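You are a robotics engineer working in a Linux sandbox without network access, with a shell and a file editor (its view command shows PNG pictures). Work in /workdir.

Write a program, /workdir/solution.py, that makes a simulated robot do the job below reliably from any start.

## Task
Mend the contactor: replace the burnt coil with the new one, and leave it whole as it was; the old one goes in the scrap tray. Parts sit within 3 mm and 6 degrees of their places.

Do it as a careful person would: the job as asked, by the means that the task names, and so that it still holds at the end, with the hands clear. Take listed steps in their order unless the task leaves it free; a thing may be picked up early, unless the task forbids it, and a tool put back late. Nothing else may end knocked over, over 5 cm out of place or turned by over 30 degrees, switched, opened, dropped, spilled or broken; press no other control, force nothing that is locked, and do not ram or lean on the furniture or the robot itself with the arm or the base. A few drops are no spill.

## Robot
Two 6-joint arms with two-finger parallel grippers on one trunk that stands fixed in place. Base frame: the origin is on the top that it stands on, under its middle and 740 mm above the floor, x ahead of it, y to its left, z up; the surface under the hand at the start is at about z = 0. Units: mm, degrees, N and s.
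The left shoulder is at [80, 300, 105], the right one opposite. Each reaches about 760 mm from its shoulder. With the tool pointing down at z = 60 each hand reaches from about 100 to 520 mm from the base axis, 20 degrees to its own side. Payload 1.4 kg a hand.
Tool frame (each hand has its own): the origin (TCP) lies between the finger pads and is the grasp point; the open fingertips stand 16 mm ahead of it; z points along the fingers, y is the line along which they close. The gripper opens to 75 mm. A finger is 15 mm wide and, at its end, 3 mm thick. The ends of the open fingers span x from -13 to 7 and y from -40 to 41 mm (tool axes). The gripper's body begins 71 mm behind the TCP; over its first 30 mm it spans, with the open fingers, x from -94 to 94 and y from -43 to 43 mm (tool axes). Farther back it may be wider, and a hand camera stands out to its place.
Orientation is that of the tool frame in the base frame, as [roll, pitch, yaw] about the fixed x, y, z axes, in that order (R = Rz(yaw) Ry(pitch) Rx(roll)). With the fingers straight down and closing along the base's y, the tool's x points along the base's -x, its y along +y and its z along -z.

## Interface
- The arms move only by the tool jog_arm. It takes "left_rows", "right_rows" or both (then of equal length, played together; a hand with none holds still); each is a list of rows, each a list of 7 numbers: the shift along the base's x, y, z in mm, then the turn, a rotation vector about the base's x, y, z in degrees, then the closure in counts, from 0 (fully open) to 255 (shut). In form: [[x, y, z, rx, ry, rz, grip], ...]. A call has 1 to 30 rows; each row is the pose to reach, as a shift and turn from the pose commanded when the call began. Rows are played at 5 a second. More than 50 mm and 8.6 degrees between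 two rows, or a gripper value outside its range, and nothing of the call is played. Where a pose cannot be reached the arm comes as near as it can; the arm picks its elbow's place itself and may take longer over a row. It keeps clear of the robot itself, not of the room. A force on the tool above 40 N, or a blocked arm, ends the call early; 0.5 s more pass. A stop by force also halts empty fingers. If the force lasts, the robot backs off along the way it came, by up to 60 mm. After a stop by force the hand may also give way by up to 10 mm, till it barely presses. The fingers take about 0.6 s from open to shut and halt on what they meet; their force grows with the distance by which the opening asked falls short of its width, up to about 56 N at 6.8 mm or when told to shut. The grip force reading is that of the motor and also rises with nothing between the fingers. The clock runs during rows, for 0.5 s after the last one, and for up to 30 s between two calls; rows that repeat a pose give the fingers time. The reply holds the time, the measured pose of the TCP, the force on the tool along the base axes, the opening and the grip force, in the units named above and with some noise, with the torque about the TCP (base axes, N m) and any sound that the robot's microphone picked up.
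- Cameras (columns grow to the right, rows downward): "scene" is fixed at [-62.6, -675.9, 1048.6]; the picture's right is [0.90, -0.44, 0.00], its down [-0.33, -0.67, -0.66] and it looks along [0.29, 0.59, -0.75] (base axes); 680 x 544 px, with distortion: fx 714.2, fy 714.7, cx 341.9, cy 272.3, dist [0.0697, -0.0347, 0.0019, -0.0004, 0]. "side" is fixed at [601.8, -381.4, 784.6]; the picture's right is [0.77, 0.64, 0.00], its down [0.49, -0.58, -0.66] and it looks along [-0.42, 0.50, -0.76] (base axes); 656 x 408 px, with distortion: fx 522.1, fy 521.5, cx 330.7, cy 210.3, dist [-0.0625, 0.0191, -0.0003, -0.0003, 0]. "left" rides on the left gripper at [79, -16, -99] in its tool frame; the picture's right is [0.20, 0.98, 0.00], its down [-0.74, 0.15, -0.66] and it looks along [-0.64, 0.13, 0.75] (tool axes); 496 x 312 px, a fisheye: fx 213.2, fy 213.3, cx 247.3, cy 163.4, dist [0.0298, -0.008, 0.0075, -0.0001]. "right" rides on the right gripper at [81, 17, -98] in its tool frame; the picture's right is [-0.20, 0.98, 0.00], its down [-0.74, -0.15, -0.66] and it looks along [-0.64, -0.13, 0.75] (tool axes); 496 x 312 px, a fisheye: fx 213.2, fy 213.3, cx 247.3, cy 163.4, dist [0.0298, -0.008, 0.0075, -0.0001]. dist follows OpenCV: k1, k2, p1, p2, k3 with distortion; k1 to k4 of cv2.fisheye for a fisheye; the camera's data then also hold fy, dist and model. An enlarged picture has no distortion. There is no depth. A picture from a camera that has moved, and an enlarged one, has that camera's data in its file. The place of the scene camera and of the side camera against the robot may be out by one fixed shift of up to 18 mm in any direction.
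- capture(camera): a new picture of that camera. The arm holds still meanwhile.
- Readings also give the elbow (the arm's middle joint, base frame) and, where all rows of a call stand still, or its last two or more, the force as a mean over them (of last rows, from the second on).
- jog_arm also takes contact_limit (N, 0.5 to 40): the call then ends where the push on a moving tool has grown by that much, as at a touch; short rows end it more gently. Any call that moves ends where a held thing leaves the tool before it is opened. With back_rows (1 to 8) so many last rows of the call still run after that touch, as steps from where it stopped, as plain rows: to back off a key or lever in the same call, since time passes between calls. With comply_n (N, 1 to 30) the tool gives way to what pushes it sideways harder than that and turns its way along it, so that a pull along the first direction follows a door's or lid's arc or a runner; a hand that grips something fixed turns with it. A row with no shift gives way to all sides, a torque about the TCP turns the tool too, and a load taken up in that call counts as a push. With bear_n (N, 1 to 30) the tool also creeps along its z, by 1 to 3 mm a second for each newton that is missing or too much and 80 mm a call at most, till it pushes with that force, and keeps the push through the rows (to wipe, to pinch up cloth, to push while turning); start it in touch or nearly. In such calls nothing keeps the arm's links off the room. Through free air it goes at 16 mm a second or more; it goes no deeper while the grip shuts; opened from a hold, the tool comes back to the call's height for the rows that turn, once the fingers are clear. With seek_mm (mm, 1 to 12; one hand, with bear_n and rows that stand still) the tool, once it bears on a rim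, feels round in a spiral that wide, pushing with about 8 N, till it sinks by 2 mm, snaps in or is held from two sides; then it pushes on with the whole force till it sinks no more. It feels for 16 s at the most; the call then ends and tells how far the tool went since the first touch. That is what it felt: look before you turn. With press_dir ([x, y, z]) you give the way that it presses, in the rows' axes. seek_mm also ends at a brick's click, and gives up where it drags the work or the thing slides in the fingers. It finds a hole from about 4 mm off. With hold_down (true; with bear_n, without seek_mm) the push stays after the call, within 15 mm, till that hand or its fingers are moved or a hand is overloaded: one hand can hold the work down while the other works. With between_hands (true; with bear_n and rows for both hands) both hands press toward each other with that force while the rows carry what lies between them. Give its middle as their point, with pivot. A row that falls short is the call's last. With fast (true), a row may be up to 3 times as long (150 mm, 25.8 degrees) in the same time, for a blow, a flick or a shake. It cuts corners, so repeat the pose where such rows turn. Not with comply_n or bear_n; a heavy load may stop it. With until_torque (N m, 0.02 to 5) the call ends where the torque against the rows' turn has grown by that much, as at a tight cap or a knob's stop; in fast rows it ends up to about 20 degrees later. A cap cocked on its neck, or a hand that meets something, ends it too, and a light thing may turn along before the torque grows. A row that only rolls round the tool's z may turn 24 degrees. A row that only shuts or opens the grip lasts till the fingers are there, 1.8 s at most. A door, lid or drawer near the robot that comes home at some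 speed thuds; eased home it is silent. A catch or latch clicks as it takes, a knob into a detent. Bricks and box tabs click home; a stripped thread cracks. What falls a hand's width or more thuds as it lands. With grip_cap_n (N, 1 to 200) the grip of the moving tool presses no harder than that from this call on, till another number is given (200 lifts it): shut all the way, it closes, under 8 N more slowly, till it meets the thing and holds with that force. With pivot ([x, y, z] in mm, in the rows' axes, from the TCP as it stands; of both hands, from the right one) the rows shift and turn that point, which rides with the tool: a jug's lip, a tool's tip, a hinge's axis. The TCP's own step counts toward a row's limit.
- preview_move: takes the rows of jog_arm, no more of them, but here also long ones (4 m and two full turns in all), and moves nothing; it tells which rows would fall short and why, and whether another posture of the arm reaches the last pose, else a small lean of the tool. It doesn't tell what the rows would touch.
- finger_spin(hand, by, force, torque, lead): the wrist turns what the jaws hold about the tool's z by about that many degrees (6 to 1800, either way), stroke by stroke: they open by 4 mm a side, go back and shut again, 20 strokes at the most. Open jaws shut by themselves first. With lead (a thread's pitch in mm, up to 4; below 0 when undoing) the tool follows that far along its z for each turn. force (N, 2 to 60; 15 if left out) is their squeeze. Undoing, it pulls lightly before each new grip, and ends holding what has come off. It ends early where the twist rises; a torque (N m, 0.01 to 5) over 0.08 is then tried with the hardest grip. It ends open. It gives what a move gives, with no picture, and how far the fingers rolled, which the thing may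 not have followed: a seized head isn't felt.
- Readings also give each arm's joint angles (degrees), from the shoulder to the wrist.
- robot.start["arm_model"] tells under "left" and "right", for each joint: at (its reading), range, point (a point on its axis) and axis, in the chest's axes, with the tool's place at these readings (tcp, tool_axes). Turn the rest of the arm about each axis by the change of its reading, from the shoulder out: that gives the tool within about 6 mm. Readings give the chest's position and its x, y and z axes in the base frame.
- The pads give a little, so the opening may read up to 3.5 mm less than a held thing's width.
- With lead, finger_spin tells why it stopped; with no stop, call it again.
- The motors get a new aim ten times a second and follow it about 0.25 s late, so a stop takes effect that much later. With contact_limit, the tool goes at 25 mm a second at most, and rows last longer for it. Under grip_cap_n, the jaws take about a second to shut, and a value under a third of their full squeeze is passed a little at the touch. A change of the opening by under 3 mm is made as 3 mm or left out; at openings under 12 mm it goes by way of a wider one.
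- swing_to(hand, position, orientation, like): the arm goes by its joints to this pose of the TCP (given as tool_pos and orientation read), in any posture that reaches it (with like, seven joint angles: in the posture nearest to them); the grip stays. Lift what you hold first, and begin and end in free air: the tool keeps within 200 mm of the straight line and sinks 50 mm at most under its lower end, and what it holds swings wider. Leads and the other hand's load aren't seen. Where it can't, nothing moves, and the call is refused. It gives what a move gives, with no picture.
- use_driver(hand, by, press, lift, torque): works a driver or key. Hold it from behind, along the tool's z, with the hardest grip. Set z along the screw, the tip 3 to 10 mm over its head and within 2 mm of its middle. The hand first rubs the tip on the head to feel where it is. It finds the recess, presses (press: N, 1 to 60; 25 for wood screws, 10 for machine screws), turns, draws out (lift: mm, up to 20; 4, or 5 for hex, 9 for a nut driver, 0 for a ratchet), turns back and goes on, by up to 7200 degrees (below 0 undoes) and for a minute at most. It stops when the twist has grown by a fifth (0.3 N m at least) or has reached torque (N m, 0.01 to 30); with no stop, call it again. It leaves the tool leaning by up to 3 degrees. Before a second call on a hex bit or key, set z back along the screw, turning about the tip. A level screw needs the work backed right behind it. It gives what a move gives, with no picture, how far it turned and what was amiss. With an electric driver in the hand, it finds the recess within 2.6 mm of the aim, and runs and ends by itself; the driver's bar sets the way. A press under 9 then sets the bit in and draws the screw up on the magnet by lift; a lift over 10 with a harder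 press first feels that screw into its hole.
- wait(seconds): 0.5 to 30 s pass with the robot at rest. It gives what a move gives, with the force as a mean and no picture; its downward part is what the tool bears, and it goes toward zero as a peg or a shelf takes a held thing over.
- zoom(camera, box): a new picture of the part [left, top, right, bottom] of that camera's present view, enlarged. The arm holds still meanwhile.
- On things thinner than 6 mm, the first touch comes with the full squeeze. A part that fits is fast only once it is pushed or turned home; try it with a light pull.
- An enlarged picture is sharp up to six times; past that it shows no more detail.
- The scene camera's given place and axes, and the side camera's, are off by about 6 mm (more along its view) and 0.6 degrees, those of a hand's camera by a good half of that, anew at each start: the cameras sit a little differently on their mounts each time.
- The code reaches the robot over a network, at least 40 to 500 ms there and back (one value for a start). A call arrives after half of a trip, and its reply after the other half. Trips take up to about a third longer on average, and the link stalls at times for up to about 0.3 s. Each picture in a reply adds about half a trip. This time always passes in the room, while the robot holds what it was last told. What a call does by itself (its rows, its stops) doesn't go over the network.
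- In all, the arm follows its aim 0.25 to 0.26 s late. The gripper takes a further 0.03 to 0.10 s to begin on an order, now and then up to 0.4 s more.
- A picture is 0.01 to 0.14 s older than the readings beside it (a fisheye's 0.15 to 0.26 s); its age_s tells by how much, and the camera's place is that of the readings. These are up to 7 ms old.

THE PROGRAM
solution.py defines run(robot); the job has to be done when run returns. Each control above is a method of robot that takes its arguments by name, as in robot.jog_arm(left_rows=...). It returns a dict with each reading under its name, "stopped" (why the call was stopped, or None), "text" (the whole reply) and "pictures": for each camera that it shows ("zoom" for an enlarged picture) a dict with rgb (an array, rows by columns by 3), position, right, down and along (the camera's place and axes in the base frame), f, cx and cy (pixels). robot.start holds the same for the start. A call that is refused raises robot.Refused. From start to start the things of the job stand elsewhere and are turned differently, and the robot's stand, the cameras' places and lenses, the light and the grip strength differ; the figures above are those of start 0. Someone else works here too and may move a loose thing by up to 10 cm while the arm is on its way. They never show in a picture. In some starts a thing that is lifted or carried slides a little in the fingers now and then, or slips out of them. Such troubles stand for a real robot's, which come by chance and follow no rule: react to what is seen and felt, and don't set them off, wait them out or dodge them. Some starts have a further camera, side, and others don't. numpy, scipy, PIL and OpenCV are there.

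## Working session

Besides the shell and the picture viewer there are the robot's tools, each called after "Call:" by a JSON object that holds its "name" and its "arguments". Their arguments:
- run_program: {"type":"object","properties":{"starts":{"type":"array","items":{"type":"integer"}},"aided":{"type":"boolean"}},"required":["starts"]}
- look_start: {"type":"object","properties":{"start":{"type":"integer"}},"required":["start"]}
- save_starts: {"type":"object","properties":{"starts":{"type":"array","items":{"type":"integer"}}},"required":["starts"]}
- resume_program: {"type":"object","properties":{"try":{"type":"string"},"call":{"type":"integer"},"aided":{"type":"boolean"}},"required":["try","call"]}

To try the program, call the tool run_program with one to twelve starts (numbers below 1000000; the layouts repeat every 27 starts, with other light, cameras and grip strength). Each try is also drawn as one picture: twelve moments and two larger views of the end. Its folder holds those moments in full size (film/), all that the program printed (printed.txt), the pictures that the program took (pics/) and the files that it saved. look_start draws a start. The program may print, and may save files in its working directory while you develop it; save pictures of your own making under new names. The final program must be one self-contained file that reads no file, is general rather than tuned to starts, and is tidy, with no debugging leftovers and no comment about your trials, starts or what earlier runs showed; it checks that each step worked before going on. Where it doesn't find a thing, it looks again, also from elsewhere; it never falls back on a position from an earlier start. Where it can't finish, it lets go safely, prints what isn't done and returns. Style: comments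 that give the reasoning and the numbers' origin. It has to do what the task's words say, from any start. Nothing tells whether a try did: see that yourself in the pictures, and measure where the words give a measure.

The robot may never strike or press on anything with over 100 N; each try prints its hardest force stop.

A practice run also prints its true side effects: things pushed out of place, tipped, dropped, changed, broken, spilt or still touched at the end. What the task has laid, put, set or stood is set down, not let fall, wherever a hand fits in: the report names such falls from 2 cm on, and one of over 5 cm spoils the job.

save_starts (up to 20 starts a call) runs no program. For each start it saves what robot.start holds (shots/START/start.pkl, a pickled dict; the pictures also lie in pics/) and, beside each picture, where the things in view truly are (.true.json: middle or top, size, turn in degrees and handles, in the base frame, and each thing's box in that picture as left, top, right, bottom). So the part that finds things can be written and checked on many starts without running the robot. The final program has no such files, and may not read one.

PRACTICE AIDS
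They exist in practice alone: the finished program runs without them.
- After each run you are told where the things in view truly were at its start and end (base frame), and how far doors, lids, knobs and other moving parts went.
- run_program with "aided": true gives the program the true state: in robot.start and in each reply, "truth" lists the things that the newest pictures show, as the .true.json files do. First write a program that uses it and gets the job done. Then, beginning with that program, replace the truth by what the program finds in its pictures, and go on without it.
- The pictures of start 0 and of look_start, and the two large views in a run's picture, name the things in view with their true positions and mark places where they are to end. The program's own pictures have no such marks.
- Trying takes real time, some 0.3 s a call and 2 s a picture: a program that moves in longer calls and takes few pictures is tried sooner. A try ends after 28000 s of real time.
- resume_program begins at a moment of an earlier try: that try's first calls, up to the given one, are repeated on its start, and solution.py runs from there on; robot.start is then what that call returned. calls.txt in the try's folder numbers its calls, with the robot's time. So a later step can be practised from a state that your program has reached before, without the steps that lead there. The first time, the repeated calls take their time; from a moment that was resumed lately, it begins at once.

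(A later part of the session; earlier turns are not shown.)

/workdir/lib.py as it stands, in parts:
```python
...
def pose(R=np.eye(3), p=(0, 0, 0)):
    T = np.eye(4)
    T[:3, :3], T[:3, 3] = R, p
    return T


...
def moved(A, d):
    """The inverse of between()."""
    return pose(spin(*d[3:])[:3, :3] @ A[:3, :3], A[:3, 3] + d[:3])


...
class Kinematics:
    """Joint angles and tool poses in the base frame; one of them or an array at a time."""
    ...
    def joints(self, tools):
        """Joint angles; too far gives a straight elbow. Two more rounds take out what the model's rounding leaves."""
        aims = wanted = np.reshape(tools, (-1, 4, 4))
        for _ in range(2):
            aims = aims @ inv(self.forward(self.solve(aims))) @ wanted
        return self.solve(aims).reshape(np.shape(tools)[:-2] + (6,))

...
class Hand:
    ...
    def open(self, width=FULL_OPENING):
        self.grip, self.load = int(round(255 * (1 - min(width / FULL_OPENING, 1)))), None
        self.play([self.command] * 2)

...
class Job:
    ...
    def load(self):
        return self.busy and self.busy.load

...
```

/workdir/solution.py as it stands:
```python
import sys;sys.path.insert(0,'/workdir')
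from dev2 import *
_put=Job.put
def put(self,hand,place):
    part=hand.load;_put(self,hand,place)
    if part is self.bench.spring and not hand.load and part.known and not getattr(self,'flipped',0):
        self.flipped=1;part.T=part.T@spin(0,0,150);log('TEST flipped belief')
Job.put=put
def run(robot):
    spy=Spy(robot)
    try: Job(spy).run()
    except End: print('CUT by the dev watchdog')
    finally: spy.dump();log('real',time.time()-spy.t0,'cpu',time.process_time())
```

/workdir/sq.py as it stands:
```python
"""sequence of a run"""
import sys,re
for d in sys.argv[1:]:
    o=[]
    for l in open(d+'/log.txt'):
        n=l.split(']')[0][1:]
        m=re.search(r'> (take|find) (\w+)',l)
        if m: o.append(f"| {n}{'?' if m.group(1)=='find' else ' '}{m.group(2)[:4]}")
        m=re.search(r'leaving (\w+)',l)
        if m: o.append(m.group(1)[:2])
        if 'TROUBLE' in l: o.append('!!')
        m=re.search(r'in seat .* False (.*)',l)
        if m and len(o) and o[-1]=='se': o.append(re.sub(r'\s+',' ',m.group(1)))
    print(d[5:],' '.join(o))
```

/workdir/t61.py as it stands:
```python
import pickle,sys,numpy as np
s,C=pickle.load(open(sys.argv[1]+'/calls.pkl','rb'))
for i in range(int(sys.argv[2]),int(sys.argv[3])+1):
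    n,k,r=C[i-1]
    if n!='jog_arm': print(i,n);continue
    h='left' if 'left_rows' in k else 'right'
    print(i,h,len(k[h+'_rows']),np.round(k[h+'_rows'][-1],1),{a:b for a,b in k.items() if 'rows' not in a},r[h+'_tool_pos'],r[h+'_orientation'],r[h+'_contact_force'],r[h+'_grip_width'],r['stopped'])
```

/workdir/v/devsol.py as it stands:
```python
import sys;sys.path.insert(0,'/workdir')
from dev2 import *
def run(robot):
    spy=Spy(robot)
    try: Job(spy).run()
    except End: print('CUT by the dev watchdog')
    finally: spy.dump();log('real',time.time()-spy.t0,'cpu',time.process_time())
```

```bash
cd /workdir && python3 t61.py runs/034_start70 254 260 | sed 's/\[[^]]*\] {}//' ;  python3 t61.py runs/034_start70 325 332 | sed 's/\[[^]]*\] {}//'; cat > t65.py <<'E'
import sys;from dev2 import *
d=sys.argv[1]
s,C=pickle.load(open(d+'/calls.pkl','rb'))
name=sys.argv[4];arm=Kinematics(s,name)
def rd(r): return pose(Rotation.from_euler('xyz',r[name+'_orientation'],degrees=True).as_matrix(),r[name+'_tool_pos'])
cmd=rd(s)
for i,(n,k,r) in enumerate(C,1):
    if n=='jog_arm' and name+'_rows' in k:
        cmd=moved(cmd,np.array(k[name+'_rows'][-1][:6]))
        if r['stopped']: cmd=rd(r)
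        q=arm.joints(rd(r))
        if int(sys.argv[2])<=i<=int(sys.argv[3]): print(i,len(k[name+'_rows']),q.round(2),'lead',(arm.joints(cmd)-q).round(2),r[name+'_contact_force'])
E
python3 t65.py runs/034_start70 233 260 right; python3 t65.py runs/034_start70 279 291 right
```

```text
254 right 2  [349.2, -17.2, 73.8] [-179.2, 6.5, -134.2] [-3.0, -3.2, -1.3] 29.0 None
255 right 1  [349.8, -17.1, 74.4] [-179.2, 6.5, -134.3] [-3.9, -4.0, -2.6] 29.0 None
256 right 2  [352.0, -14.8, 74.9] [-179.2, 7.3, -134.4] [-2.0, -1.7, -0.8] 29.0 None
257 right 18  [358.6, -5.3, 74.2] [-179.8, 19.5, -134.6] [-1.0, 0.1, 1.0] 29.0 None
258 right 1  [357.5, -5.0, 74.4] [-179.8, 19.5, -134.4] [-0.4, -1.6, -0.5] 29.0 None
259 right 2  [356.7, -4.5, 74.9] [-180.0, 19.4, -134.6] [-1.0, -0.8, -0.6] 42.0 None
260 right 10  [358.3, -2.3, 111.5] [-180.0, 20.5, -134.5] [1.3, 2.0, 1.0] 42.0 None
325 right 2  [348.3, -16.5, 77.4] [179.5, 1.4, 176.5] [0.0, -0.9, 1.4] 29.2 None
326 right 2  [347.9, -16.3, 74.9] [179.7, 1.1, 176.5] [-0.5, -0.4, 1.6] 29.2 None
327 right 1  [348.1, -16.8, 75.2] [179.8, 1.1, 176.5] [-3.1, -2.7, -1.4] 29.2 None
328 right 2  [352.8, -17.0, 74.6] [179.5, 2.0, 176.2] [-3.5, -1.6, -0.9] 29.2 None
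329 right 17  [350.7, -16.8, 73.0] [179.4, 9.8, 176.0] [-1.1, 2.3, 5.3] 29.2 None
330 right 1  [350.0, -16.5, 73.8] [179.2, 9.5, 176.0] [2.2, 3.8, 0.9] 29.2 None
331 right 2  [350.1, -16.6, 73.6] [179.2, 9.5, 176.0] [1.6, 1.9, -0.1] 49.2 None
332 right 9  [348.4, -18.6, 97.5] [179.4, 9.2, 176.0] [-2.0, -2.0, -1.6] 49.2 None
233 12 [44.85 33.63 70.09 68.77 90.6  -0.75] lead [-0.03 -0.08 -0.04  0.14  0.01  0.02] [-0.1, 0.1, -0.1]
234 5 [44.91 33.63 71.36 68.41 90.81 -0.79] lead [-0.   -0.02 -1.13  0.45  0.04  0.02] [-0.7, -0.5, -0.7]
235 5 [44.89 33.02 71.36 68.01 90.84 -1.21] lead [ 0.08  0.04 -0.59  0.4  -0.02  0.05] [1.9, 2.0, 0.8]
237 4 [44.77 33.03 71.6  67.86 90.82 -0.63] lead [ 0.19  0.04 -0.72  0.53  0.03  0.08] [-0.7, -0.8, -0.8]
238 4 [44.82 33.02 71.6  67.78 90.62 -0.58] lead [ 0.01  0.01 -0.62  0.38 -0.1  -0.03] [2.1, 1.9, 1.4]
239 4 [44.91 33.04 71.76 67.89 90.62 -0.59] lead [-0.04 -0.03 -0.79  0.38 -0.02  0.03] [-2.5, -2.3, -0.6]
240 4 [44.95 32.91 72.44 67.34 90.65 -1.14] lead [ 0.01  0.11 -1.3   0.87 -0.05  0.02] [3.4, 2.9, 1.6]
242 4 [44.94 32.37 72.31 67.41 90.64 -1.16] lead [ 0.12  0.3  -1.15  0.65  0.03  0.11] [-0.5, 0.1, 0.0]
244 4 [45.   32.55 72.06 67.68 90.64 -1.19] lead [ 0.09  0.3  -0.95  0.38  0.03 -0.01] [-1.1, -3.2, -0.9]
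246 4 [44.97 32.92 71.89 67.88 90.64 -1.23] lead [ 0.15  0.26 -1.06  0.52  0.03 -0.08] [-0.2, 0.5, 0.5]
247 4 [44.79 33.05 71.72 67.82 90.55 -1.11] lead [ 0.23  0.11 -0.79  0.43  0.07  0.21] [-1.6, -1.3, -1.8]
248 4 [44.78 33.09 71.49 67.92 90.26 -1.02] lead [ 0.06  0.21 -0.73  0.36 -0.07 -0.05] [-2.2, -2.6, -0.8]
250 4 [44.74 33.74 71.45 67.89 90.77 -1.06] lead [ 0.13 -0.11 -1.1   0.54 -0.04  0.14] [-1.4, -1.2, -1.0]
251 5 [44.77 33.52 71.33 67.85 90.72 -0.63] lead [ 0.02 -0.08 -0.84  0.5   0.02  0.19] [1.1, 1.3, 0.4]
252 4 [44.79 33.49 71.26 68.04 90.67 -1.01] lead [ 0.04 -0.1  -0.89  0.52  0.02  0.3 ] [0.8, 1.7, 0.2]
254 2 [44.76 34.3  70.76 68.44 90.68 -1.04] lead [ 0.18  0.81 -0.68  0.18  0.05  0.32] [-3.0, -3.2, -1.3]
255 1 [44.71 34.42 70.42 68.65 90.69 -0.99] lead [ 0.11 -0.19 -0.62  0.26 -0.04  0.09] [-3.9, -4.0, -2.6]
256 2 [44.71 34.36 70.35 67.98 90.68 -0.89] lead [ 0.1   0.25 -1.31 -1.7  -0.12  0.03] [-2.0, -1.7, -0.8]
257 18 [44.69 24.69 85.8  50.02 89.96 -0.68] lead [-0.07  0.48 -0.38  0.3   0.16 -0.14] [-1.0, 0.1, 1.0]
258 1 [44.82 24.56 85.94 50.   89.94 -0.74] lead [-0.08  0.07 -1.11  0.48 -0.01  0.2 ] [-0.4, -1.6, -0.5]
259 2 [44.88 24.59 85.77 50.25 89.82 -0.5 ] lead [-0.13  0.04 -0.93  0.23  0.1  -0.04] [-1.0, -0.8, -0.6]
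260 10 [44.93 23.75 78.82 56.94 89.8  -0.54] lead [-0.02  0.34 -0.21  0.41 -0.01  0.16] [1.3, 2.0, 1.0]
279 13 [44.17 33.22 70.69 69.48 93.03 16.65] lead [-0.2  -0.07 -0.31  0.11 -0.04 -0.04] [2.9, 3.0, 0.7]
280 4 [44.09 33.29 70.6  69.45 93.56 16.58] lead [ 0.05 -0.03 -0.46  0.34 -0.02  0.08] [0.4, 1.5, -0.1]
281 4 [43.99 33.32 70.69 69.34 93.52 17.07] lead [ 0.07  0.   -0.64  0.6   0.03  0.11] [2.2, 3.0, 0.9]
282 4 [43.94 33.26 70.79 69.79 92.8  16.74] lead [ 0.02  0.08 -0.65  0.23  0.32 -0.09] [1.8, 1.0, -0.4]
283 4 [43.94 33.33 70.68 69.65 92.88 16.13] lead [-0.02 -0.03 -0.43  0.19 -0.01 -0.05] [0.4, -0.3, -0.7]
285 2 [43.96 33.69 70.77 69.6  92.86 16.07] lead [-0.02  1.16 -0.75  0.47  0.09  0.07] [-1.3, -1.2, 0.1]
286 1 [43.91 33.86 69.99 70.22 92.87 16.12] lead [ 0.03 -0.13  0.23 -0.24  0.07 -0.06] [-4.0, -3.1, -2.1]
287 2 [43.74 34.05 68.52 68.76 93.15 16.15] lead [-0.13  0.11  0.53 -0.89  0.31 -0.04] [-3.2, -2.7, -1.3]
288 15 [44.33 27.57 80.58 56.78 95.13 16.61] lead [-0.07 -0.01 -0.44 -1.6   0.56  0.01] [-0.5, -0.9, 0.8]
289 1 [44.4  27.61 80.44 56.95 95.03 16.69] lead [-0.1  -0.01 -0.4   0.21  0.18 -0.09] [3.5, 2.6, 1.6]
290 2 [44.58 27.59 80.44 56.74 94.28 16.74] lead [-0.27  0.01 -0.41  0.42  0.93 -0.14] [-1.1, -0.3, 0.3]
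291 9 [44.61 27.29 75.19 62.49 94.23 16.79] lead [-0.08  0.13 -0.45 -0.01  0.12 -0.08] [-1.5, -2.4, -2.0]
```

```bash
cd /workdir && cp v/devsol.py solution.py
```

```text
(no output)
```

Call:
{"name": "run_program", "arguments": {"starts": [81,82,83,84,85,86,87,88,93,98,99,100]}}

```text
start 81: the program ran to its end; ended at 532 s after 319 calls; force stops 0; side effects: none; picture: runs/035_start81/film.png
truly, at the start (base frame, mm): new coil middle [371.0, 173.0, 16.0], turned 78.0 degrees; contactor cover middle [300.0, 80.0, 69.0], turned -90.0 degrees; scrap tray top [285.0, -127.0, 3.0], turned -109.0 degrees; scrap tray middle [285.0, -127.0, 18.0], turned -109.0 degrees; leaflet middle [567.0, 107.0, 133.0], turned -88.0 degrees; green coil middle [150.0, -380.0, 25.0], turned 9.0 degrees
truly, at the end (base frame, mm): new coil middle [301.0, 79.0, 36.0], turned 90.0 degrees; return spring middle [301.0, 79.0, 58.0], turned -94.0 degrees; contactor cover middle [300.0, 80.0, 69.0], turned -90.0 degrees; scrap tray top [285.0, -127.0, 3.0], turned -109.0 degrees; green coil middle [150.0, -380.0, 25.0], turned 9.0 degrees; scrap tray middle [285.0, -127.0, 18.0], turned -109.0 degrees
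The contactor is mended, and the burnt coil is in the scrap tray.

start 82: the program ran to its end; ended at 661 s after 337 calls; force stops 0; side effects: none; picture: runs/035_start82/film.png
truly, at the start (base frame, mm): new coil middle [133.0, -31.0, 16.0], turned 52.0 degrees; contactor cover middle [250.0, -20.0, 69.0], turned -90.0 degrees; scrap tray top [269.0, -176.0, 3.0], turned -88.0 degrees; scrap tray middle [269.0, -176.0, 18.0], turned -88.0 degrees; leaflet middle [485.0, -103.0, 133.0], turned -88.0 degrees; green coil middle [100.0, -480.0, 25.0], turned 9.0 degrees
truly, at the end (base frame, mm): new coil middle [251.0, -19.0, 36.0], turned -90.0 degrees; contact carrier middle [249.0, -19.0, 79.0], turned -90.0 degrees; contactor cover middle [250.0, -20.0, 69.0], turned -90.0 degrees; burnt coil middle [268.0, -178.0, 20.0], turned -61.0 degrees; scrap tray top [269.0, -176.0, 3.0], turned -88.0 degrees; green coil middle [100.0, -480.0, 25.0], turned 9.0 degrees; scrap tray middle [269.0, -176.0, 18.0], turned -88.0 degrees
The contactor is mended, and the burnt coil is in the scrap tray.

start 83: the program ran to its end; ended at 531 s after 334 calls; force stops 0; side effects: none; picture: runs/035_start83/film.png
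truly, at the start (base frame, mm): new coil middle [449.0, 88.0, 16.0], turned 144.0 degrees; contactor cover middle [350.0, 80.0, 69.0], turned -90.0 degrees; scrap tray top [263.0, -184.0, 3.0], turned -90.0 degrees; scrap tray middle [263.0, -184.0, 18.0], turned -90.0 degrees; green coil middle [200.0, -380.0, 25.0], turned 9.0 degrees; leaflet middle [603.0, 7.0, 133.0], turned -90.0 degrees
truly, at the end (base frame, mm): new coil middle [350.0, 79.0, 36.0], turned 90.0 degrees; return spring middle [350.0, 79.0, 58.0], turned -93.0 degrees; contactor cover middle [350.0, 80.0, 69.0], turned -90.0 degrees; burnt coil middle [263.0, -182.0, 20.0], turned -151.0 degrees; scrap tray top [263.0, -184.0, 3.0], turned -90.0 degrees; green coil middle [200.0, -380.0, 25.0], turned 9.0 degrees; scrap tray middle [263.0, -184.0, 18.0], turned -90.0 degrees
The contactor is mended, and the burnt coil is in the scrap tray.

start 84: the program ran to its end; ended at 822 s after 436 calls; force stops 0; side effects: none; picture: runs/035_start84/film.png
truly, at the start (base frame, mm): new coil middle [272.0, 251.0, 16.0], turned 92.0 degrees; contactor cover middle [300.0, -20.0, 69.0], turned -90.0 degrees; scrap tray top [250.0, -314.0, 3.0], turned -107.0 degrees; scrap tray middle [250.0, -314.0, 18.0], turned -107.0 degrees; leaflet middle [551.0, 82.0, 133.0], turned -88.0 degrees; green coil middle [150.0, -480.0, 25.0], turned 9.0 degrees
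truly, at the end (base frame, mm): new coil middle [301.0, -19.0, 36.0], turned 90.0 degrees; contactor cover middle [300.0, -20.0, 69.0], turned -90.0 degrees; burnt coil middle [247.0, -316.0, 20.0], turned 175.0 degrees; scrap tray top [251.0, -318.0, 3.0], turned -108.0 degrees; green coil middle [150.0, -480.0, 25.0], turned 9.0 degrees; scrap tray middle [251.0, -318.0, 18.0], turned -108.0 degrees
The contactor is mended, and the burnt coil is in the scrap tray.

start 85: the program ran to its end; ended at 647 s after 347 calls; force stops 0; side effects: none; picture: runs/035_start85/film.png
truly, at the start (base frame, mm): new coil middle [250.0, 79.0, 16.0], turned -160.0 degrees; contactor cover middle [300.0, -70.0, 69.0], turned -90.0 degrees; scrap tray top [468.0, -320.0, 3.0], turned -100.0 degrees; scrap tray middle [468.0, -320.0, 18.0], turned -100.0 degrees; leaflet middle [504.0, 12.0, 133.0], turned -99.0 degrees; green coil middle [150.0, -530.0, 25.0], turned 9.0 degrees
truly, at the end (base frame, mm): new coil middle [301.0, -69.0, 36.0], turned 90.0 degrees; contactor cover middle [300.0, -70.0, 69.0], turned -90.0 degrees; burnt coil middle [469.0, -320.0, 20.0], turned -122.0 degrees; scrap tray top [468.0, -320.0, 3.0], turned -100.0 degrees; green coil middle [150.0, -530.0, 25.0], turned 9.0 degrees; scrap tray middle [468.0, -320.0, 18.0], turned -100.0 degrees
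The contactor is mended, and the burnt coil is in the scrap tray.

start 86: the program ran to its end; ended at 605 s after 340 calls; force stops 0; side effects: none; picture: runs/035_start86/film.png
truly, at the start (base frame, mm): new coil middle [454.0, -113.0, 16.0], turned 166.0 degrees; contactor cover middle [350.0, 30.0, 69.0], turned -90.0 degrees; scrap tray top [273.0, -230.0, 3.0], turned -124.0 degrees; scrap tray middle [273.0, -230.0, 18.0], turned -124.0 degrees; green coil middle [200.0, -430.0, 25.0], turned 9.0 degrees; leaflet middle [620.0, 111.0, 133.0], turned -92.0 degrees
truly, at the end (base frame, mm): new coil middle [351.0, 29.0, 36.0], turned 90.0 degrees; return spring middle [351.0, 29.0, 58.0], turned -91.0 degrees; contactor cover middle [350.0, 30.0, 69.0], turned -90.0 degrees; burnt coil middle [273.0, -230.0, 20.0], turned -152.0 degrees; scrap tray top [273.0, -230.0, 3.0], turned -124.0 degrees; green coil middle [200.0, -430.0, 25.0], turned 9.0 degrees; scrap tray middle [273.0, -230.0, 18.0], turned -124.0 degrees
The contactor is mended, and the burnt coil is in the scrap tray.

start 87: the program ran to its end; ended at 693 s after 369 calls; force stops 0; side effects: none; picture: runs/035_start87/film.png
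truly, at the start (base frame, mm): new coil middle [397.0, 81.0, 16.0], turned 137.0 degrees; contactor cover middle [350.0, -20.0, 69.0], turned -90.0 degrees; scrap tray top [464.0, -309.0, 3.0], turned -48.0 degrees; scrap tray middle [464.0, -309.0, 18.0], turned -48.0 degrees; green coil middle [200.0, -480.0, 25.0], turned 9.0 degrees; leaflet middle [622.0, 51.0, 133.0], turned -89.0 degrees
truly, at the end (base frame, mm): new coil middle [351.0, -19.0, 36.0], turned 90.0 degrees; contactor cover middle [350.0, -20.0, 69.0], turned -90.0 degrees; burnt coil middle [462.0, -307.0, 20.0], turned -87.0 degrees; scrap tray top [464.0, -309.0, 3.0], turned -48.0 degrees; green coil middle [200.0, -480.0, 25.0], turned 9.0 degrees; scrap tray middle [464.0, -309.0, 18.0], turned -48.0 degrees
The contactor is mended, and the burnt coil is in the scrap tray.

start 88: the program ran to its end; ended at 1053 s after 578 calls; force stops 0; side effects: none; picture: runs/035_start88/film.png
truly, at the start (base frame, mm): new coil middle [330.0, 143.0, 16.0], turned -21.0 degrees; contactor cover middle [350.0, 30.0, 69.0], turned -90.0 degrees; scrap tray top [377.0, -206.0, 3.0], turned -105.0 degrees; scrap tray middle [377.0, -206.0, 18.0], turned -105.0 degrees; green coil middle [200.0, -430.0, 25.0], turned 9.0 degrees; leaflet middle [598.0, 86.0, 133.0], turned -94.0 degrees
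truly, at the end (base frame, mm): new coil middle [349.0, 29.0, 36.0], turned -89.0 degrees; contact carrier middle [349.0, 30.0, 79.0], turned -90.0 degrees; contactor cover middle [350.0, 30.0, 69.0], turned -90.0 degrees; burnt coil middle [375.0, -206.0, 20.0], turned -29.0 degrees; scrap tray top [377.0, -206.0, 3.0], turned -105.0 degrees; green coil middle [200.0, -430.0, 25.0], turned 9.0 degrees; scrap tray middle [377.0, -206.0, 18.0], turned -105.0 degrees
The contactor is mended, and the burnt coil is in the scrap tray.

start 93: the program ran to its end; ended at 766 s after 369 calls; force stops 0; side effects: none; picture: runs/035_start93/film.png
truly, at the start (base frame, mm): new coil middle [324.0, 111.0, 16.0], turned 159.0 degrees; contactor cover middle [300.0, -20.0, 69.0], turned -90.0 degrees; scrap tray top [243.0, -325.0, 3.0], turned -105.0 degrees; scrap tray middle [243.0, -325.0, 18.0], turned -105.0 degrees; leaflet middle [541.0, -9.0, 133.0], turned -92.0 degrees; green coil middle [150.0, -480.0, 25.0], turned 9.0 degrees
truly, at the end (base frame, mm): new coil middle [301.0, -19.0, 36.0], turned 90.0 degrees; contact carrier middle [300.0, -20.0, 79.0], turned -90.0 degrees; contactor cover middle [300.0, -20.0, 69.0], turned -90.0 degrees; burnt coil middle [240.0, -324.0, 20.0], turned -178.0 degrees; scrap tray top [243.0, -324.0, 3.0], turned -105.0 degrees; green coil middle [150.0, -480.0, 25.0], turned 9.0 degrees; scrap tray middle [243.0, -324.0, 18.0], turned -105.0 degrees
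The contactor is mended, and the burnt coil is in the scrap tray.

start 98: the program ran to its end; ended at 610 s after 345 calls; force stops 0; side effects: none; picture: runs/035_start98/film.png
truly, at the start (base frame, mm): new coil middle [322.0, 100.0, 16.0], turned 112.0 degrees; contactor cover middle [350.0, -20.0, 69.0], turned -90.0 degrees; scrap tray top [311.0, -299.0, 3.0], turned -69.0 degrees; scrap tray middle [311.0, -299.0, 18.0], turned -69.0 degrees; leaflet middle [532.0, 43.0, 133.0], turned -93.0 degrees; green coil middle [200.0, -480.0, 25.0], turned 9.0 degrees
truly, at the end (base frame, mm): new coil middle [351.0, -19.0, 36.0], turned 90.0 degrees; contactor cover middle [350.0, -20.0, 69.0], turned -90.0 degrees; burnt coil middle [311.0, -299.0, 20.0], turned -89.0 degrees; scrap tray top [311.0, -299.0, 3.0], turned -69.0 degrees; green coil middle [200.0, -480.0, 25.0], turned 9.0 degrees; scrap tray middle [311.0, -299.0, 18.0], turned -69.0 degrees
The contactor is mended, and the burnt coil is in the scrap tray.

start 99: the program ran to its end; ended at 571 s after 335 calls; force stops 0; side effects: none; picture: runs/035_start99/film.png
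truly, at the start (base frame, mm): new coil middle [369.0, 79.0, 16.0], turned -155.0 degrees; contactor cover middle [350.0, -20.0, 69.0], turned -90.0 degrees; scrap tray top [312.0, -243.0, 3.0], turned -56.0 degrees; scrap tray middle [312.0, -243.0, 18.0], turned -56.0 degrees; leaflet middle [606.0, -134.0, 133.0], turned -92.0 degrees; green coil middle [200.0, -480.0, 25.0], turned 9.0 degrees
truly, at the end (base frame, mm): new coil middle [351.0, -20.0, 36.0], turned -90.0 degrees; return spring middle [351.0, -21.0, 58.0], turned -90.0 degrees; contact carrier middle [349.0, -21.0, 79.0], turned -90.0 degrees; contactor cover middle [350.0, -20.0, 69.0], turned -90.0 degrees; burnt coil middle [310.0, -243.0, 20.0], turned -62.0 degrees; scrap tray top [312.0, -243.0, 3.0], turned -56.0 degrees; green coil middle [200.0, -480.0, 25.0], turned 9.0 degrees; scrap tray middle [312.0, -243.0, 18.0], turned -56.0 degrees
The contactor is mended, and the burnt coil is in the scrap tray.

start 100: the program ran to its end; ended at 641 s after 329 calls; force stops 0; side effects: none; picture: runs/035_start100/film.png
truly, at the start (base frame, mm): new coil middle [221.0, 170.0, 16.0], turned -17.0 degrees; contactor cover middle [300.0, 80.0, 69.0], turned -90.0 degrees; scrap tray top [339.0, -93.0, 3.0], turned -74.0 degrees; scrap tray middle [339.0, -93.0, 18.0], turned -74.0 degrees; green coil middle [150.0, -380.0, 25.0], turned 9.0 degrees; leaflet middle [526.0, 46.0, 133.0], turned -91.0 degrees
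truly, at the end (base frame, mm): new coil middle [301.0, 79.0, 36.0], turned -90.0 degrees; return spring middle [301.0, 80.0, 58.0], turned -93.0 degrees; contactor cover middle [300.0, 80.0, 69.0], turned -90.0 degrees; scrap tray top [339.0, -93.0, 3.0], turned -74.0 degrees; green coil middle [150.0, -380.0, 25.0], turned 9.0 degrees
The contactor is mended, and the burnt coil is in the scrap tray.
```

```bash
cd /workdir && cat sm.py | head -30; python3 sm.py 035 | cut -c1-400; python3 sq.py runs/035_start88 runs/035_start84 | cut -c1-1500
```

```text
"""summary of the latest runs: python3 sm.py first [last]"""
import sys,glob,re,os
a=int(sys.argv[1]);b=int(sys.argv[2]) if len(sys.argv)>2 else 10**6
for d in sorted(glob.glob('/workdir/runs/*'),key=lambda d:int(os.path.basename(d).split('_')[0])):
    n=int(os.path.basename(d).split('_')[0])
    if not a<=n<=b or not os.path.exists(d+'/log.txt'): continue
    L=open(d+'/log.txt').read().split('\n');part='';out=[];last=None
    for l in L:
        m=re.search(r'> take (.*) t=',l)
        if m: part=m.group(1)
        if '!!' in l and 'TROUBLE' in l or 'REFUSED' in l or 'thud' in l:
            t=re.sub(r'; the commanded.*|!! (TROUBLE in )?|stopped in row \d+ \(\w+ hand\): ','',l)[:90]+f' <{part}>'
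            if t.split(']',1)[1]!=last: out.append(t)
            last=t.split(']',1)[1]
    hands=''.join(m.group(1) for l in L for m in [re.search(r'taking (\w)',l)] if m)
    print(os.path.basename(d),hands,'snap' if any('snap' in l for l in L) else '-');[print('   ',o) for o in out[:6]]
035_start84 lrrrrllrrrl snap
    [325] carry: the held thing left the tool <carrier seat>
035_start98 rrrrlrrr snap
035_start85 rrrrrrrr snap
    [67] put: the cover is not seen in the fingers <cover table>
    [80] carry: the cover is not seen in the fingers <cover table>
035_start81 llllllll snap
035_start83 llllllll snap
035_start88 lllrrrlllllll snap
    [105] carry: the held thing left the tool <carrier table>
    [280] nudge: something is in the hand's way <spring seat>
    [282] leaving: there is no place for the spring <spring seat>
    [378] carry: the held thing left the tool <carrier seat>
035_start93 rlrrrrrlr snap
035_start100 llllrlll snap
035_start86 llllrlll snap
035_start99 lrrrlrrl snap
035_start87 rrrrlrrr snap
    [135] carry: the spring is not seen in the fingers <spring table>
035_start82 rlrrrrlr snap
035_start88 | 37?scra | 51?new | 58 cove ta | 87 carr ta !! | 108?carr | 110 spri ta | 139 burn tr | 170 new se | 213 spri se !! !! !! !! !! | 292?spri | 295 spri ta | 325 spri se | 365 carr ta !! | 381?carr | 423 carr ta | 455 carr ta | 488?carr | 491 carr se | 532 cove se
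035_start84 | 31?scra | 40?new | 46 cove ta | 77 carr ta | 109 spri ta | 137 burn ta | 171 burn tr | 202 new ta | 231 new se | 277 spri se | 311 carr se !! | 328?carr | 332 carr se | 393 cove se
```

```bash
cd /workdir && f(){ awk -F'[][]' -v a=$2 -v b=$3 '$2>=a && $2<=b' runs/$1/log.txt | cut -c1-165; }; f 035_start85 62 84; echo; f 035_start87 130 140; echo; f 035_start84 186 202
```

```text
[62]     fit COVER q=0.96 n=601 f=389 d=[-0.4 -0.6 -0.2  0.   0.1 -0.3]
[62]     fit BASE q=0.98 n=494 f=389 d=[-0.2  0.5  0.2  0.2  0.  -0.1]
[62] > put right table t=156.6
[62]   lacking 0
[62]   leaving table [ 334. -500.    0.    0.    0.  -30.] q=[-37.   6. 114.  41.  86.  -9.] hold=[ -7.    0.1  61.1   0.  -20.4   0.3]
[62]   route right n=64 top=189
[65]     fit COVER q=0.93 n=620 f=502 d=[ 3.7  0.2 -1.   0.2 -3.5  0.2]
[66]   carry True
[67]     fit COVER q=0.24 n=618 f=516 d=[ 0.1 -3.5 -2.  -2.8 -0.9  3.1]
[67]     fit COVER q=0.32 n=815 f=516 d=[ 1.5  5.6 -4.4  3.3 -3.9  7. ]
[67]     fit COVER q=0.22 n=606 f=516 d=[13.6  6.4 -1.5  4.4 -6.9  4.7]
[67]     fit COVER q=0.32 n=490 f=516 d=[-27.5  -2.3  -5.2  -1.5  24.3   4.1]
[67] !! TROUBLE in put: the cover is not seen in the fingers
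[67] > recover  t=169.8
[68] > put right table t=171.2
[68]   lacking 0
[68]   leaving table [ 358. -500.    0.   -0.   -0.  -90.] q=[-33.  17.  99.  57. 103.  54.] hold=[ -6.9   0.1  62.6  -0.1 -16.9   0.1]
[68]   route right n=42 top=98
[69]   carry True
[70]     fit COVER q=0.21 n=614 f=516 d=[ 0.  -2.6 -2.1 -2.2 -0.8  3.5]
[70]     fit COVER q=0.26 n=614 f=516 d=[ 2.3  0.6 -5.6 -0.1 -3.7  4.9]
[70]     fit COVER q=0.28 n=575 f=516 d=[ 9.1  3.8  9.1  4.3 -9.1  2.8]
[70]     fit COVER q=0.40 n=466 f=516 d=[-25.3  -2.4  -7.   -2.1  26.7   3.4]
[70] !! TROUBLE in put: the cover is not seen in the fingers
[70] > recover  t=177.2
[71] > put right table t=178.7
[71]   lacking 0
[71]   leaving table [ 334. -500.    0.    0.    0.    0.] q=[-38.   9. 109.  50.  78. -39.] hold=[ -6.9   0.1  62.6  -0.1 -16.9   0.1]
[71]   route right n=63 top=106
[73]   carry True
[74]     fit COVER q=0.22 n=594 f=516 d=[-0.6  0.9 -1.   0.5 -1.1  4.7]
[74]     fit COVER q=0.21 n=613 f=516 d=[ 8.9  5.7 -3.8  3.  -8.9  6.4]
[74]     fit COVER q=0.20 n=552 f=516 d=[-11.8   3.2  -2.8   3.2   9.    4.3]
[74]     fit COVER q=0.35 n=466 f=516 d=[-26.3  -1.9  -6.6  -1.8  26.9   3.3]
[74] !! TROUBLE in put: the cover is not seen in the fingers
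[74] > recover  t=187.6
[75] > put right table t=189.2
[75]   lacking 0
[75]   leaving table [ 334. -548.    0.    0.    0.  -60.] q=[-42.  15. 101.  49.  94.  15.] hold=[ -6.9   0.1  62.6  -0.1 -16.9   0.1]
[75]   route right n=36 top=118
[76]   carry True
[77]     fit COVER q=0.25 n=614 f=516 d=[ 0.2 -3.4 -2.1 -2.8 -0.8  3.1]
[77]     fit COVER q=0.27 n=607 f=516 d=[ 1.8  4.  -4.7  2.2 -3.9  6.2]
[77]     fit COVER q=0.21 n=589 f=516 d=[-6.   0.1  3.6  0.3  1.8  4.4]
[77]     fit COVER q=0.34 n=509 f=516 d=[-17.7  -0.1 -12.9  -1.4  23.1   4. ]
[77] !! TROUBLE in put: the cover is not seen in the fingers
[77] > recover  t=195.2
[78] > put right table t=196.6
[78]   lacking 0
[78]   leaving table [ 310. -284.    0.   -0.   -0.  -90.] q=[  5.  -1. 119.  66. 105.  93.] hold=[ -6.9   0.1  62.6  -0.1 -16.9   0.1]
[78]   route right n=55 top=138
[80]     fit COVER q=0.24 n=620 f=516 d=[ 1.9 -1.1 -1.7 -1.  -1.8  0.5]
[80]     fit COVER q=0.25 n=602 f=516 d=[ 4.4  1.2 -4.9  0.5 -4.9  1.5]
[80]     fit COVER q=0.29 n=592 f=516 d=[ 9.5  1.8  7.8  0.7 -7.   1.4]
[80]     fit COVER q=0.20 n=595 f=516 d=[ 1.5 -1.  -5.7 -0.4  6.4  0.8]
[80] !! TROUBLE in carry: the cover is not seen in the fingers
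[80] > recover  t=202.3
[81] > unload  t=203.9
[82]   straight r to [ 333.2 -332.8  104.5] short [ 0.3  0.   1.3 -0.  -0.4 -0. ] F [ 0.6  0.2 -1. ] w 55.9
[83]   straight r to [ 333.  -332.8   91.3] short [ 1.  -0.1 -0.6  0.  -0.1 -0.1] F [-2.2  0.3 -1.7] w 55.9
[84]   straight r to [ 332.  -332.7   79.8] short [  0.5   0.4 -11.4  -0.    0.6   0.1] F [ 0.3 -0.5  6.5] w 55.9

[130]   straight r to [338.  -26.4  79.6] short [ 0.   0.5 -2.5 -0.1  0.2 -0. ] F [-0.4 -1.  -0.6] w 28.8
[131]   straight r to [338.  -26.4  97.6] short [ 1.   1.1  1.7  0.3 -0.3 -0. ] F [ 1.7  1.2 -0.2] w 28.8
[132]     fit SPRING q=0.86 n=590 f=458 d=[ 0.2  0.4 -0.5  0.1 -0.1  0.1]
[132]     fit BASE q=0.97 n=1233 f=458 d=[-0.1  0.5  0.3  0.  -0.   0. ]
[132] > put right table t=277.0
[132]   lacking 0
[132]   leaving table [ 334. -452.    0.    0.    0.  -60.] q=[-25.  12. 113.  39.  91.   2.] hold=[ -4.8  -2.5  25.    3.4 -13.9  30.9]
[132]   route right n=57 top=145
[135]     fit SPRING q=0.40 n=566 f=552 d=[-2.3 -0.9 -0.3 -2.8  3.1 -0. ]
[135]     fit SPRING q=0.65 n=573 f=552 d=[  5.8   2.2 -17.   -5.1   8.4  -0.8]
[135]     fit SPRING q=0.81 n=512 f=552 d=[-2.5 -1.2 -0.5 -2.1  2.4 -1. ]
[135]     fit SPRING q=0.81 n=513 f=552 d=[-2.5 -1.2  9.5 -2.1  2.4 -1.2]
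[135] !! TROUBLE in carry: the spring is not seen in the fingers
[135] > recover  t=288.0
[136] > put right table t=289.9
[136]   lacking 0
[136]   leaving table [ 334. -452.    0.   -0.   -0.  -90.] q=[-24.  13. 113.  41.  98.  32.] hold=[ -4.8  -2.5  25.    3.4 -13.9  30.9]
[136]   route right n=16 top=80
[137]   carry True
[138]     fit SPRING q=0.48 n=570 f=552 d=[-0.7 -0.6 -1.8 -2.7  2.2  0.1]
[138]     fit SPRING q=0.65 n=557 f=552 d=[-0.3 -0.4 -7.4 -1.7  1.9 -0.3]
[138]     fit SPRING q=0.91 n=512 f=552 d=[-1.4 -0.8 -1.5 -1.6  2.4 -1. ]
[138]     fit SPRING q=0.91 n=513 f=552 d=[-1.3 -0.8  8.4 -1.6  2.3 -1. ]
[139] > set_down right  t=294.2
[140]   straight r to [ 330.9 -446.5   40.1] short [ 0.1 -0.6 -1.3  0.1  0.2 -0.2] F [-3.2  0.7 -2.3] w 28.4

[186]     fit OLD_COIL q=0.68 n=479 f=531 d=[ 0.7  0.9 -0.   0.1 -0.  -0.2]
[186]     fit OLD_COIL q=0.67 n=479 f=531 d=[ 0.7  0.9 -0.1  0.1 -0.  -0.2]
[186]     fit OLD_COIL q=0.68 n=479 f=531 d=[ 0.7  1.   9.9  0.1 -0.  -0.2]
[186]     fit OLD_COIL q=0.69 n=472 f=531 d=[ 0.7  1.  19.8  0.2 -0.1 -0.2]
[186] > put right tray t=378.3
[186]   lacking 0
[186]   leaving tray [ 251. -315.    5.   -0.   -0.  -90.] q=[ -4.  12. 120.  64.  90.  -4.] hold=[  0.2  -1.5  25.7 -15.   16.6  89.2]
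[186]   route right n=54 top=129
[189]     fit OLD_COIL q=0.58 n=479 f=533 d=[ 0.   0.   0.1  0.1  0.  -0.1]
[189]     fit OLD_COIL q=0.59 n=478 f=533 d=[ 0.   0.   0.1  0.1  0.  -0.1]
[189]     fit OLD_COIL q=0.60 n=479 f=533 d=[ 0.   0.4 10.1  0.1  0.  -0.1]
[189]     fit OLD_COIL q=0.59 n=474 f=533 d=[ 0.1  0.8 20.1  0.1 -0.1 -0.1]
[190]   carry True
[191]     fit OLD_COIL q=0.57 n=486 f=406 d=[ 0.2  0.1 -0.3  0.3 -0.1  0.2]
[191]     fit OLD_COIL q=0.58 n=487 f=406 d=[ 0.2  0.1 -0.3  0.2 -0.2  0.1]
[191]     fit OLD_COIL q=0.58 n=488 f=406 d=[ 0.3  0.2  9.5 -0.1 -0.3  0. ]
[191]     fit OLD_COIL q=0.59 n=487 f=406 d=[ 0.3  0.3 19.6  0.  -0.2  0.1]
[191]     fit TRAY q=0.99 n=407 f=406 d=[ 0.3  4.7 -0.7  0.9  0.4  0.1]
[191]     gap 2.26 0.05
[191] > set_down right  t=391.7
[192]   straight r to [ 248.5 -313.8   39. ] short [-0.9 -0.6  1.8 -0.  -0.3  0.3] F [-2.2  0.2 -1.1] w 37.6
[199]   lower 25.0 held=True z 7.1 F [ 0.1 -0.2  0.4]
[201]   rise to 68.0 got 69.4 slack 11.3
[202]     fit OLD_COIL q=0.80 n=398 f=673 d=[ 3.2  2.6 -2.4  5.8 -0.5 -3. ]
[202] > take new coil seat t=407.0
[202]   taking left q=[  9.  14. 117.  62.  88.  12.] grasp=[  2.  -0.  26. -23.   0. 178.] w=46 (35, 15, 66)
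[202]   route right n=50 top=164
```

```bash
cd /workdir && f(){ awk -F'[][]' -v a=$2 -v b=$3 '$2>=a && $2<=b' runs/$1/log.txt | cut -c1-165; }; f 035_start88 228 294 | grep -v -E "fit BASE|in seat new|route" | awk '{k=$1 $2 $3; if(c[k]++<1) print}' | head -75
```

```text
[228]   straight r to [ 212.6 -140.1   37.5] short [-1.2 -0.6  0.2 -0.1  0.   0.1] F [-1.7 -0.9  0.1] w 29.2
[229]     fit SPRING q=0.83 n=375 f=571 d=[-0.  -1.2  0.  -0.5  0.2  0.2]
[229] > put right seat t=412.1
[229]   lacking 0
[229]   leaving seat [346.  26.  48.   0.   0.  59.] q=[ 58.  37.  69.  73.  99. -90.] hold=[ 0.  -2.3 23.6 -7.9  7.9 88.3]
[232]     fit SPRING q=0.61 n=386 f=672 d=[ 0.1  0.1 -0.3  0.2 -0.1  0.1]
[233]   carry True
[233] > insert right   t=424.2
[233] > steer right spring    t=424.2
[234]     fit SPRING q=0.65 n=371 f=518 d=[ 0.1 -0.  -0.1 -0.1 -0.2  0.1]
[234]     gap 4.53 0.00
[237]   nudge z 96.7 short [-1.2  1.1  1.  -1.5 -1.9  0. ] F [1.6 2.7 0.9] fr [-0.9 -0.7  0.5  0.6]
[238]     fit SPRING q=0.60 n=374 f=506 d=[ 0.1  0.1 -0.2  0.   0.   0. ]
[238]     gap 2.29 0.00
[239]     fit SPRING q=0.57 n=371 f=502 d=[-0.   0.   0.   0.4  0.1  0.1]
[239]     fit NEW_COIL q=0.81 n=643 f=502 d=[ 0.3 -0.  -0.1  1.   0.3  0.5]
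[239] > tip_in right  t=429.4
[239] > steer right spring    t=429.4
[240]     fit SPRING q=0.61 n=373 f=502 d=[-0.  -0.   0.1 -0.   0.1  0.1]
[240]     gap 1.36 17.18
[241]   straight r to [349.4  23.9  78.3] short [ 0.1  1.  -0.5  0.   0.2  0.2] F [-2.4 -2.5 -1.4] w 29.2
[245]   nudge z 78.3 short [ 0.1 -0.1  0.5 -0.3  0.2 -0.4] F [1.9 2.5 0.3] fr [-0.8 -0.7  0.5  0.4]
[246]     fit SPRING q=0.65 n=355 f=458 d=[-0.1 -0.2  0.5  0.3  0.2  0. ]
[246]     gap 2.65 0.35
[249]   nudge z 77.8 short [-0.2  0.1 -0.3  0.  -0.2 -0.8] F [0.4 0.6 0.9] fr [-0.8 -0.7  0.6  0.4]
[250]     fit SPRING q=0.65 n=355 f=458 d=[-0.   0.1 -0.1 -0.  -0.1  0.1]
[250]     gap 1.80 0.13
[251]   nudge z 77.9 short [-0.4  0.3 -0.3 -0.   0.3  0.6] F [-0.9 -1.3 -1.7] fr [-0.8 -0.7  0.6  0.4]
[252]     fit SPRING q=0.57 n=354 f=461 d=[-0.3 -0.1  0.4  0.5  0.4 -0. ]
[252]     gap 13.22 -7.64
[254]   straight r to [342.7  28.8  89.5] short [ 0.9 -1.6  0.3 -0.7 -0.4 -0.3] F [ 0.5  1.4 -0.4] w 29.2
[257]   nudge z 89.5 short [-0.2  0.2  1.5 -0.5  0.1  0.2] F [-0.4 -1.6 -1.3] fr [-0.8 -0.9  0.7  0.8]
[258]     fit SPRING q=0.67 n=391 f=519 d=[-0.3 -0.2  0.7 -0.4 -0.  -0.2]
[258]     gap 4.07 -2.30
[260]   nudge z 88.8 short [ 0.2  0.1  0.3  0.5  0.6 -0.3] F [-0.7 -0.9 -0.6] fr [-0.8 -1.1  0.7  0.6]
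[261]     fit SPRING q=0.71 n=361 f=521 d=[-0.4 -2.6 -2.6 -4.8  0.9  0.2]
[261]     gap 3.48 6.54
[263]   nudge z 82.0 short [-0.3  0.2  0.5 -0.2  0.3 -0.1] F [ 0.2 -0.1 -0.7] fr [-0.8 -1.1  0.7  0.5]
[264]     fit SPRING q=0.68 n=318 f=505 d=[-0.1 -0.5 -0.1 -3.2  1.3  0.2]
[264]     gap 1.36 3.08
[267]   nudge z 78.4 short [-0.2 -0.4 -0.6  0.   0.4  0.6] F [ 0.   0.3 -1.2] fr [-0.8 -1.1  0.7  0.5]
[268]     fit SPRING q=0.82 n=301 f=493 d=[ 0.3  0.5 -0.3  0.6 -2.2 -0.1]
[268]     gap 2.87 0.87
[270]   nudge z 78.6 short [ 0.2  0.9  0.9 -0.8  0.4 -0.2] F [ 0.1  0.6 -0.9] fr [-0.8 -1.1  0.6  0.5]
[271]     fit SPRING q=0.75 n=341 f=493 d=[ 0.4 -1.   4.7 -1.4  1.7  0.1]
[271]     gap 1.76 3.47
[275]   nudge z 74.2 short [ 0.1  0.6 -2.1  1.6  0.5 -0.4] F [-1.  -2.4 -0.2] fr [-0.8 -0.9  1.3  0.7]
[276]     fit SPRING q=0.80 n=345 f=490 d=[-0.1  0.1  3.1  0.2  0.5 -0. ]
[276]     gap 1.28 5.59
[280] !! TROUBLE in nudge: something is in the hand's way
[280] > recover  t=490.2
[282]   rise to 96.9 got 97.8 slack 14.8
[282] > put right seat t=493.3
[282]   lacking 0
[282] !! TROUBLE in leaving: there is no place for the spring
[282] > recover  t=493.3
[283] > put right table t=503.2
[283]   lacking 0
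[283] !! TROUBLE in leaving: there is no place for the spring
[283] > recover  t=503.2
[284] > put right table t=504.4
[284]   lacking 0
[284] !! TROUBLE in leaving: there is no place for the spring
[284] > recover  t=504.4
[285] > put right table t=505.5
[285]   lacking 0
[285] !! TROUBLE in leaving: there is no place for the spring
[285] > recover  t=505.5
[286] > unload  t=506.6
[287]   straight r to [344.7  28.   86.3] short [-0.6  0.3  1.4  0.1 -0.1  0. ] F [-1.  -2.4 -1. ] w 29.2
[288]   straight r to [345.3  27.7  72.9] short [ 0.8 -0.4 -3.3 -0.2  0.2 -0. ] F [0.9 2.7 0.6] w 29.2
[289]   straight r to [344.6  28.1  64.2] short [-2.5  2.2 -9.   0.8  1.5 -0.2] F [0.6 2.5 2.1] w 29.2
[292]   rise to 119.9 got 119.5 slack 11.8
[292] > find spring t=517.9
[292] > pick_out right spring   t=517.9
```

```bash
cd /workdir && ls && wc -l src/* && cat build.py && cat ed.py
```

```text
__pycache__
ba.py
build.py
dev0.py
dev1.py
dev2.py
dims.json
dv.py
e1.py
e40.py
e41.py
e42.py
e43.py
ed.py
ja.py
kin.py
lib.py
meas.py
models.py
mont.py
mount.pkl
ph.py
ph2.py
pics
rp.py
rq.py
runs
shots
sm.py
solution.py
sq.py
src
start0
t1.py
t10.py
t11.py
t12.py
t13.py
t14.py
t15.py
t16.py
t17.py
t18.py
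t19.py
t2.py
t20.py
t21.py
t22.py
t23.py
t24.py
t25.py
t26.py
t27.py
t28.py
t29.py
t3.py
t30.py
t31.py
t32.py
t33.py
t34.py
t35.py
t4.py
t41.py
t42.py
t43.py
t44.py
t45.py
t46.py
t47.py
t48.py
t49.py
t5.py
t50.py
t51.py
t52.py
t53.py
t54.py
t6.py
t60.py
t61.py
t62.py
t63.py
t64.py
t65.py
t7.py
t8.py
t9.py
v
vis.py
   225 src/a_geometry.py
   112 src/b_models.py
   227 src/c_vision.py
    76 src/d_kinematics.py
   304 src/e_hand.py
   326 src/f_bench.py
   277 src/g_planner.py
   542 src/h_job.py
  2089 total
import glob,sys
txt=''.join(open(f).read() for f in sorted(glob.glob('/workdir/src/*.py')))
open('/workdir/lib.py','w').write(txt)
if len(sys.argv)>1: open('/workdir/solution.py','w').write(txt.rstrip()+'\n')
def sub(f,a,b):
    f='/workdir/src/'+f;s=open(f).read();assert s.count(a)==1,(f,s.count(a),a);open(f,'w').write(s.replace(a,b))
def cut(f,a,b,new):
    """replaces from marker a up to marker b"""
    f='/workdir/src/'+f;s=open(f).read();assert s.count(a)==1,(f,s.count(a),a);i=s.index(a);j=s.index(b,i+1) if b else len(s);open(f,'w').write(s[:i]+new+s[j:])
```

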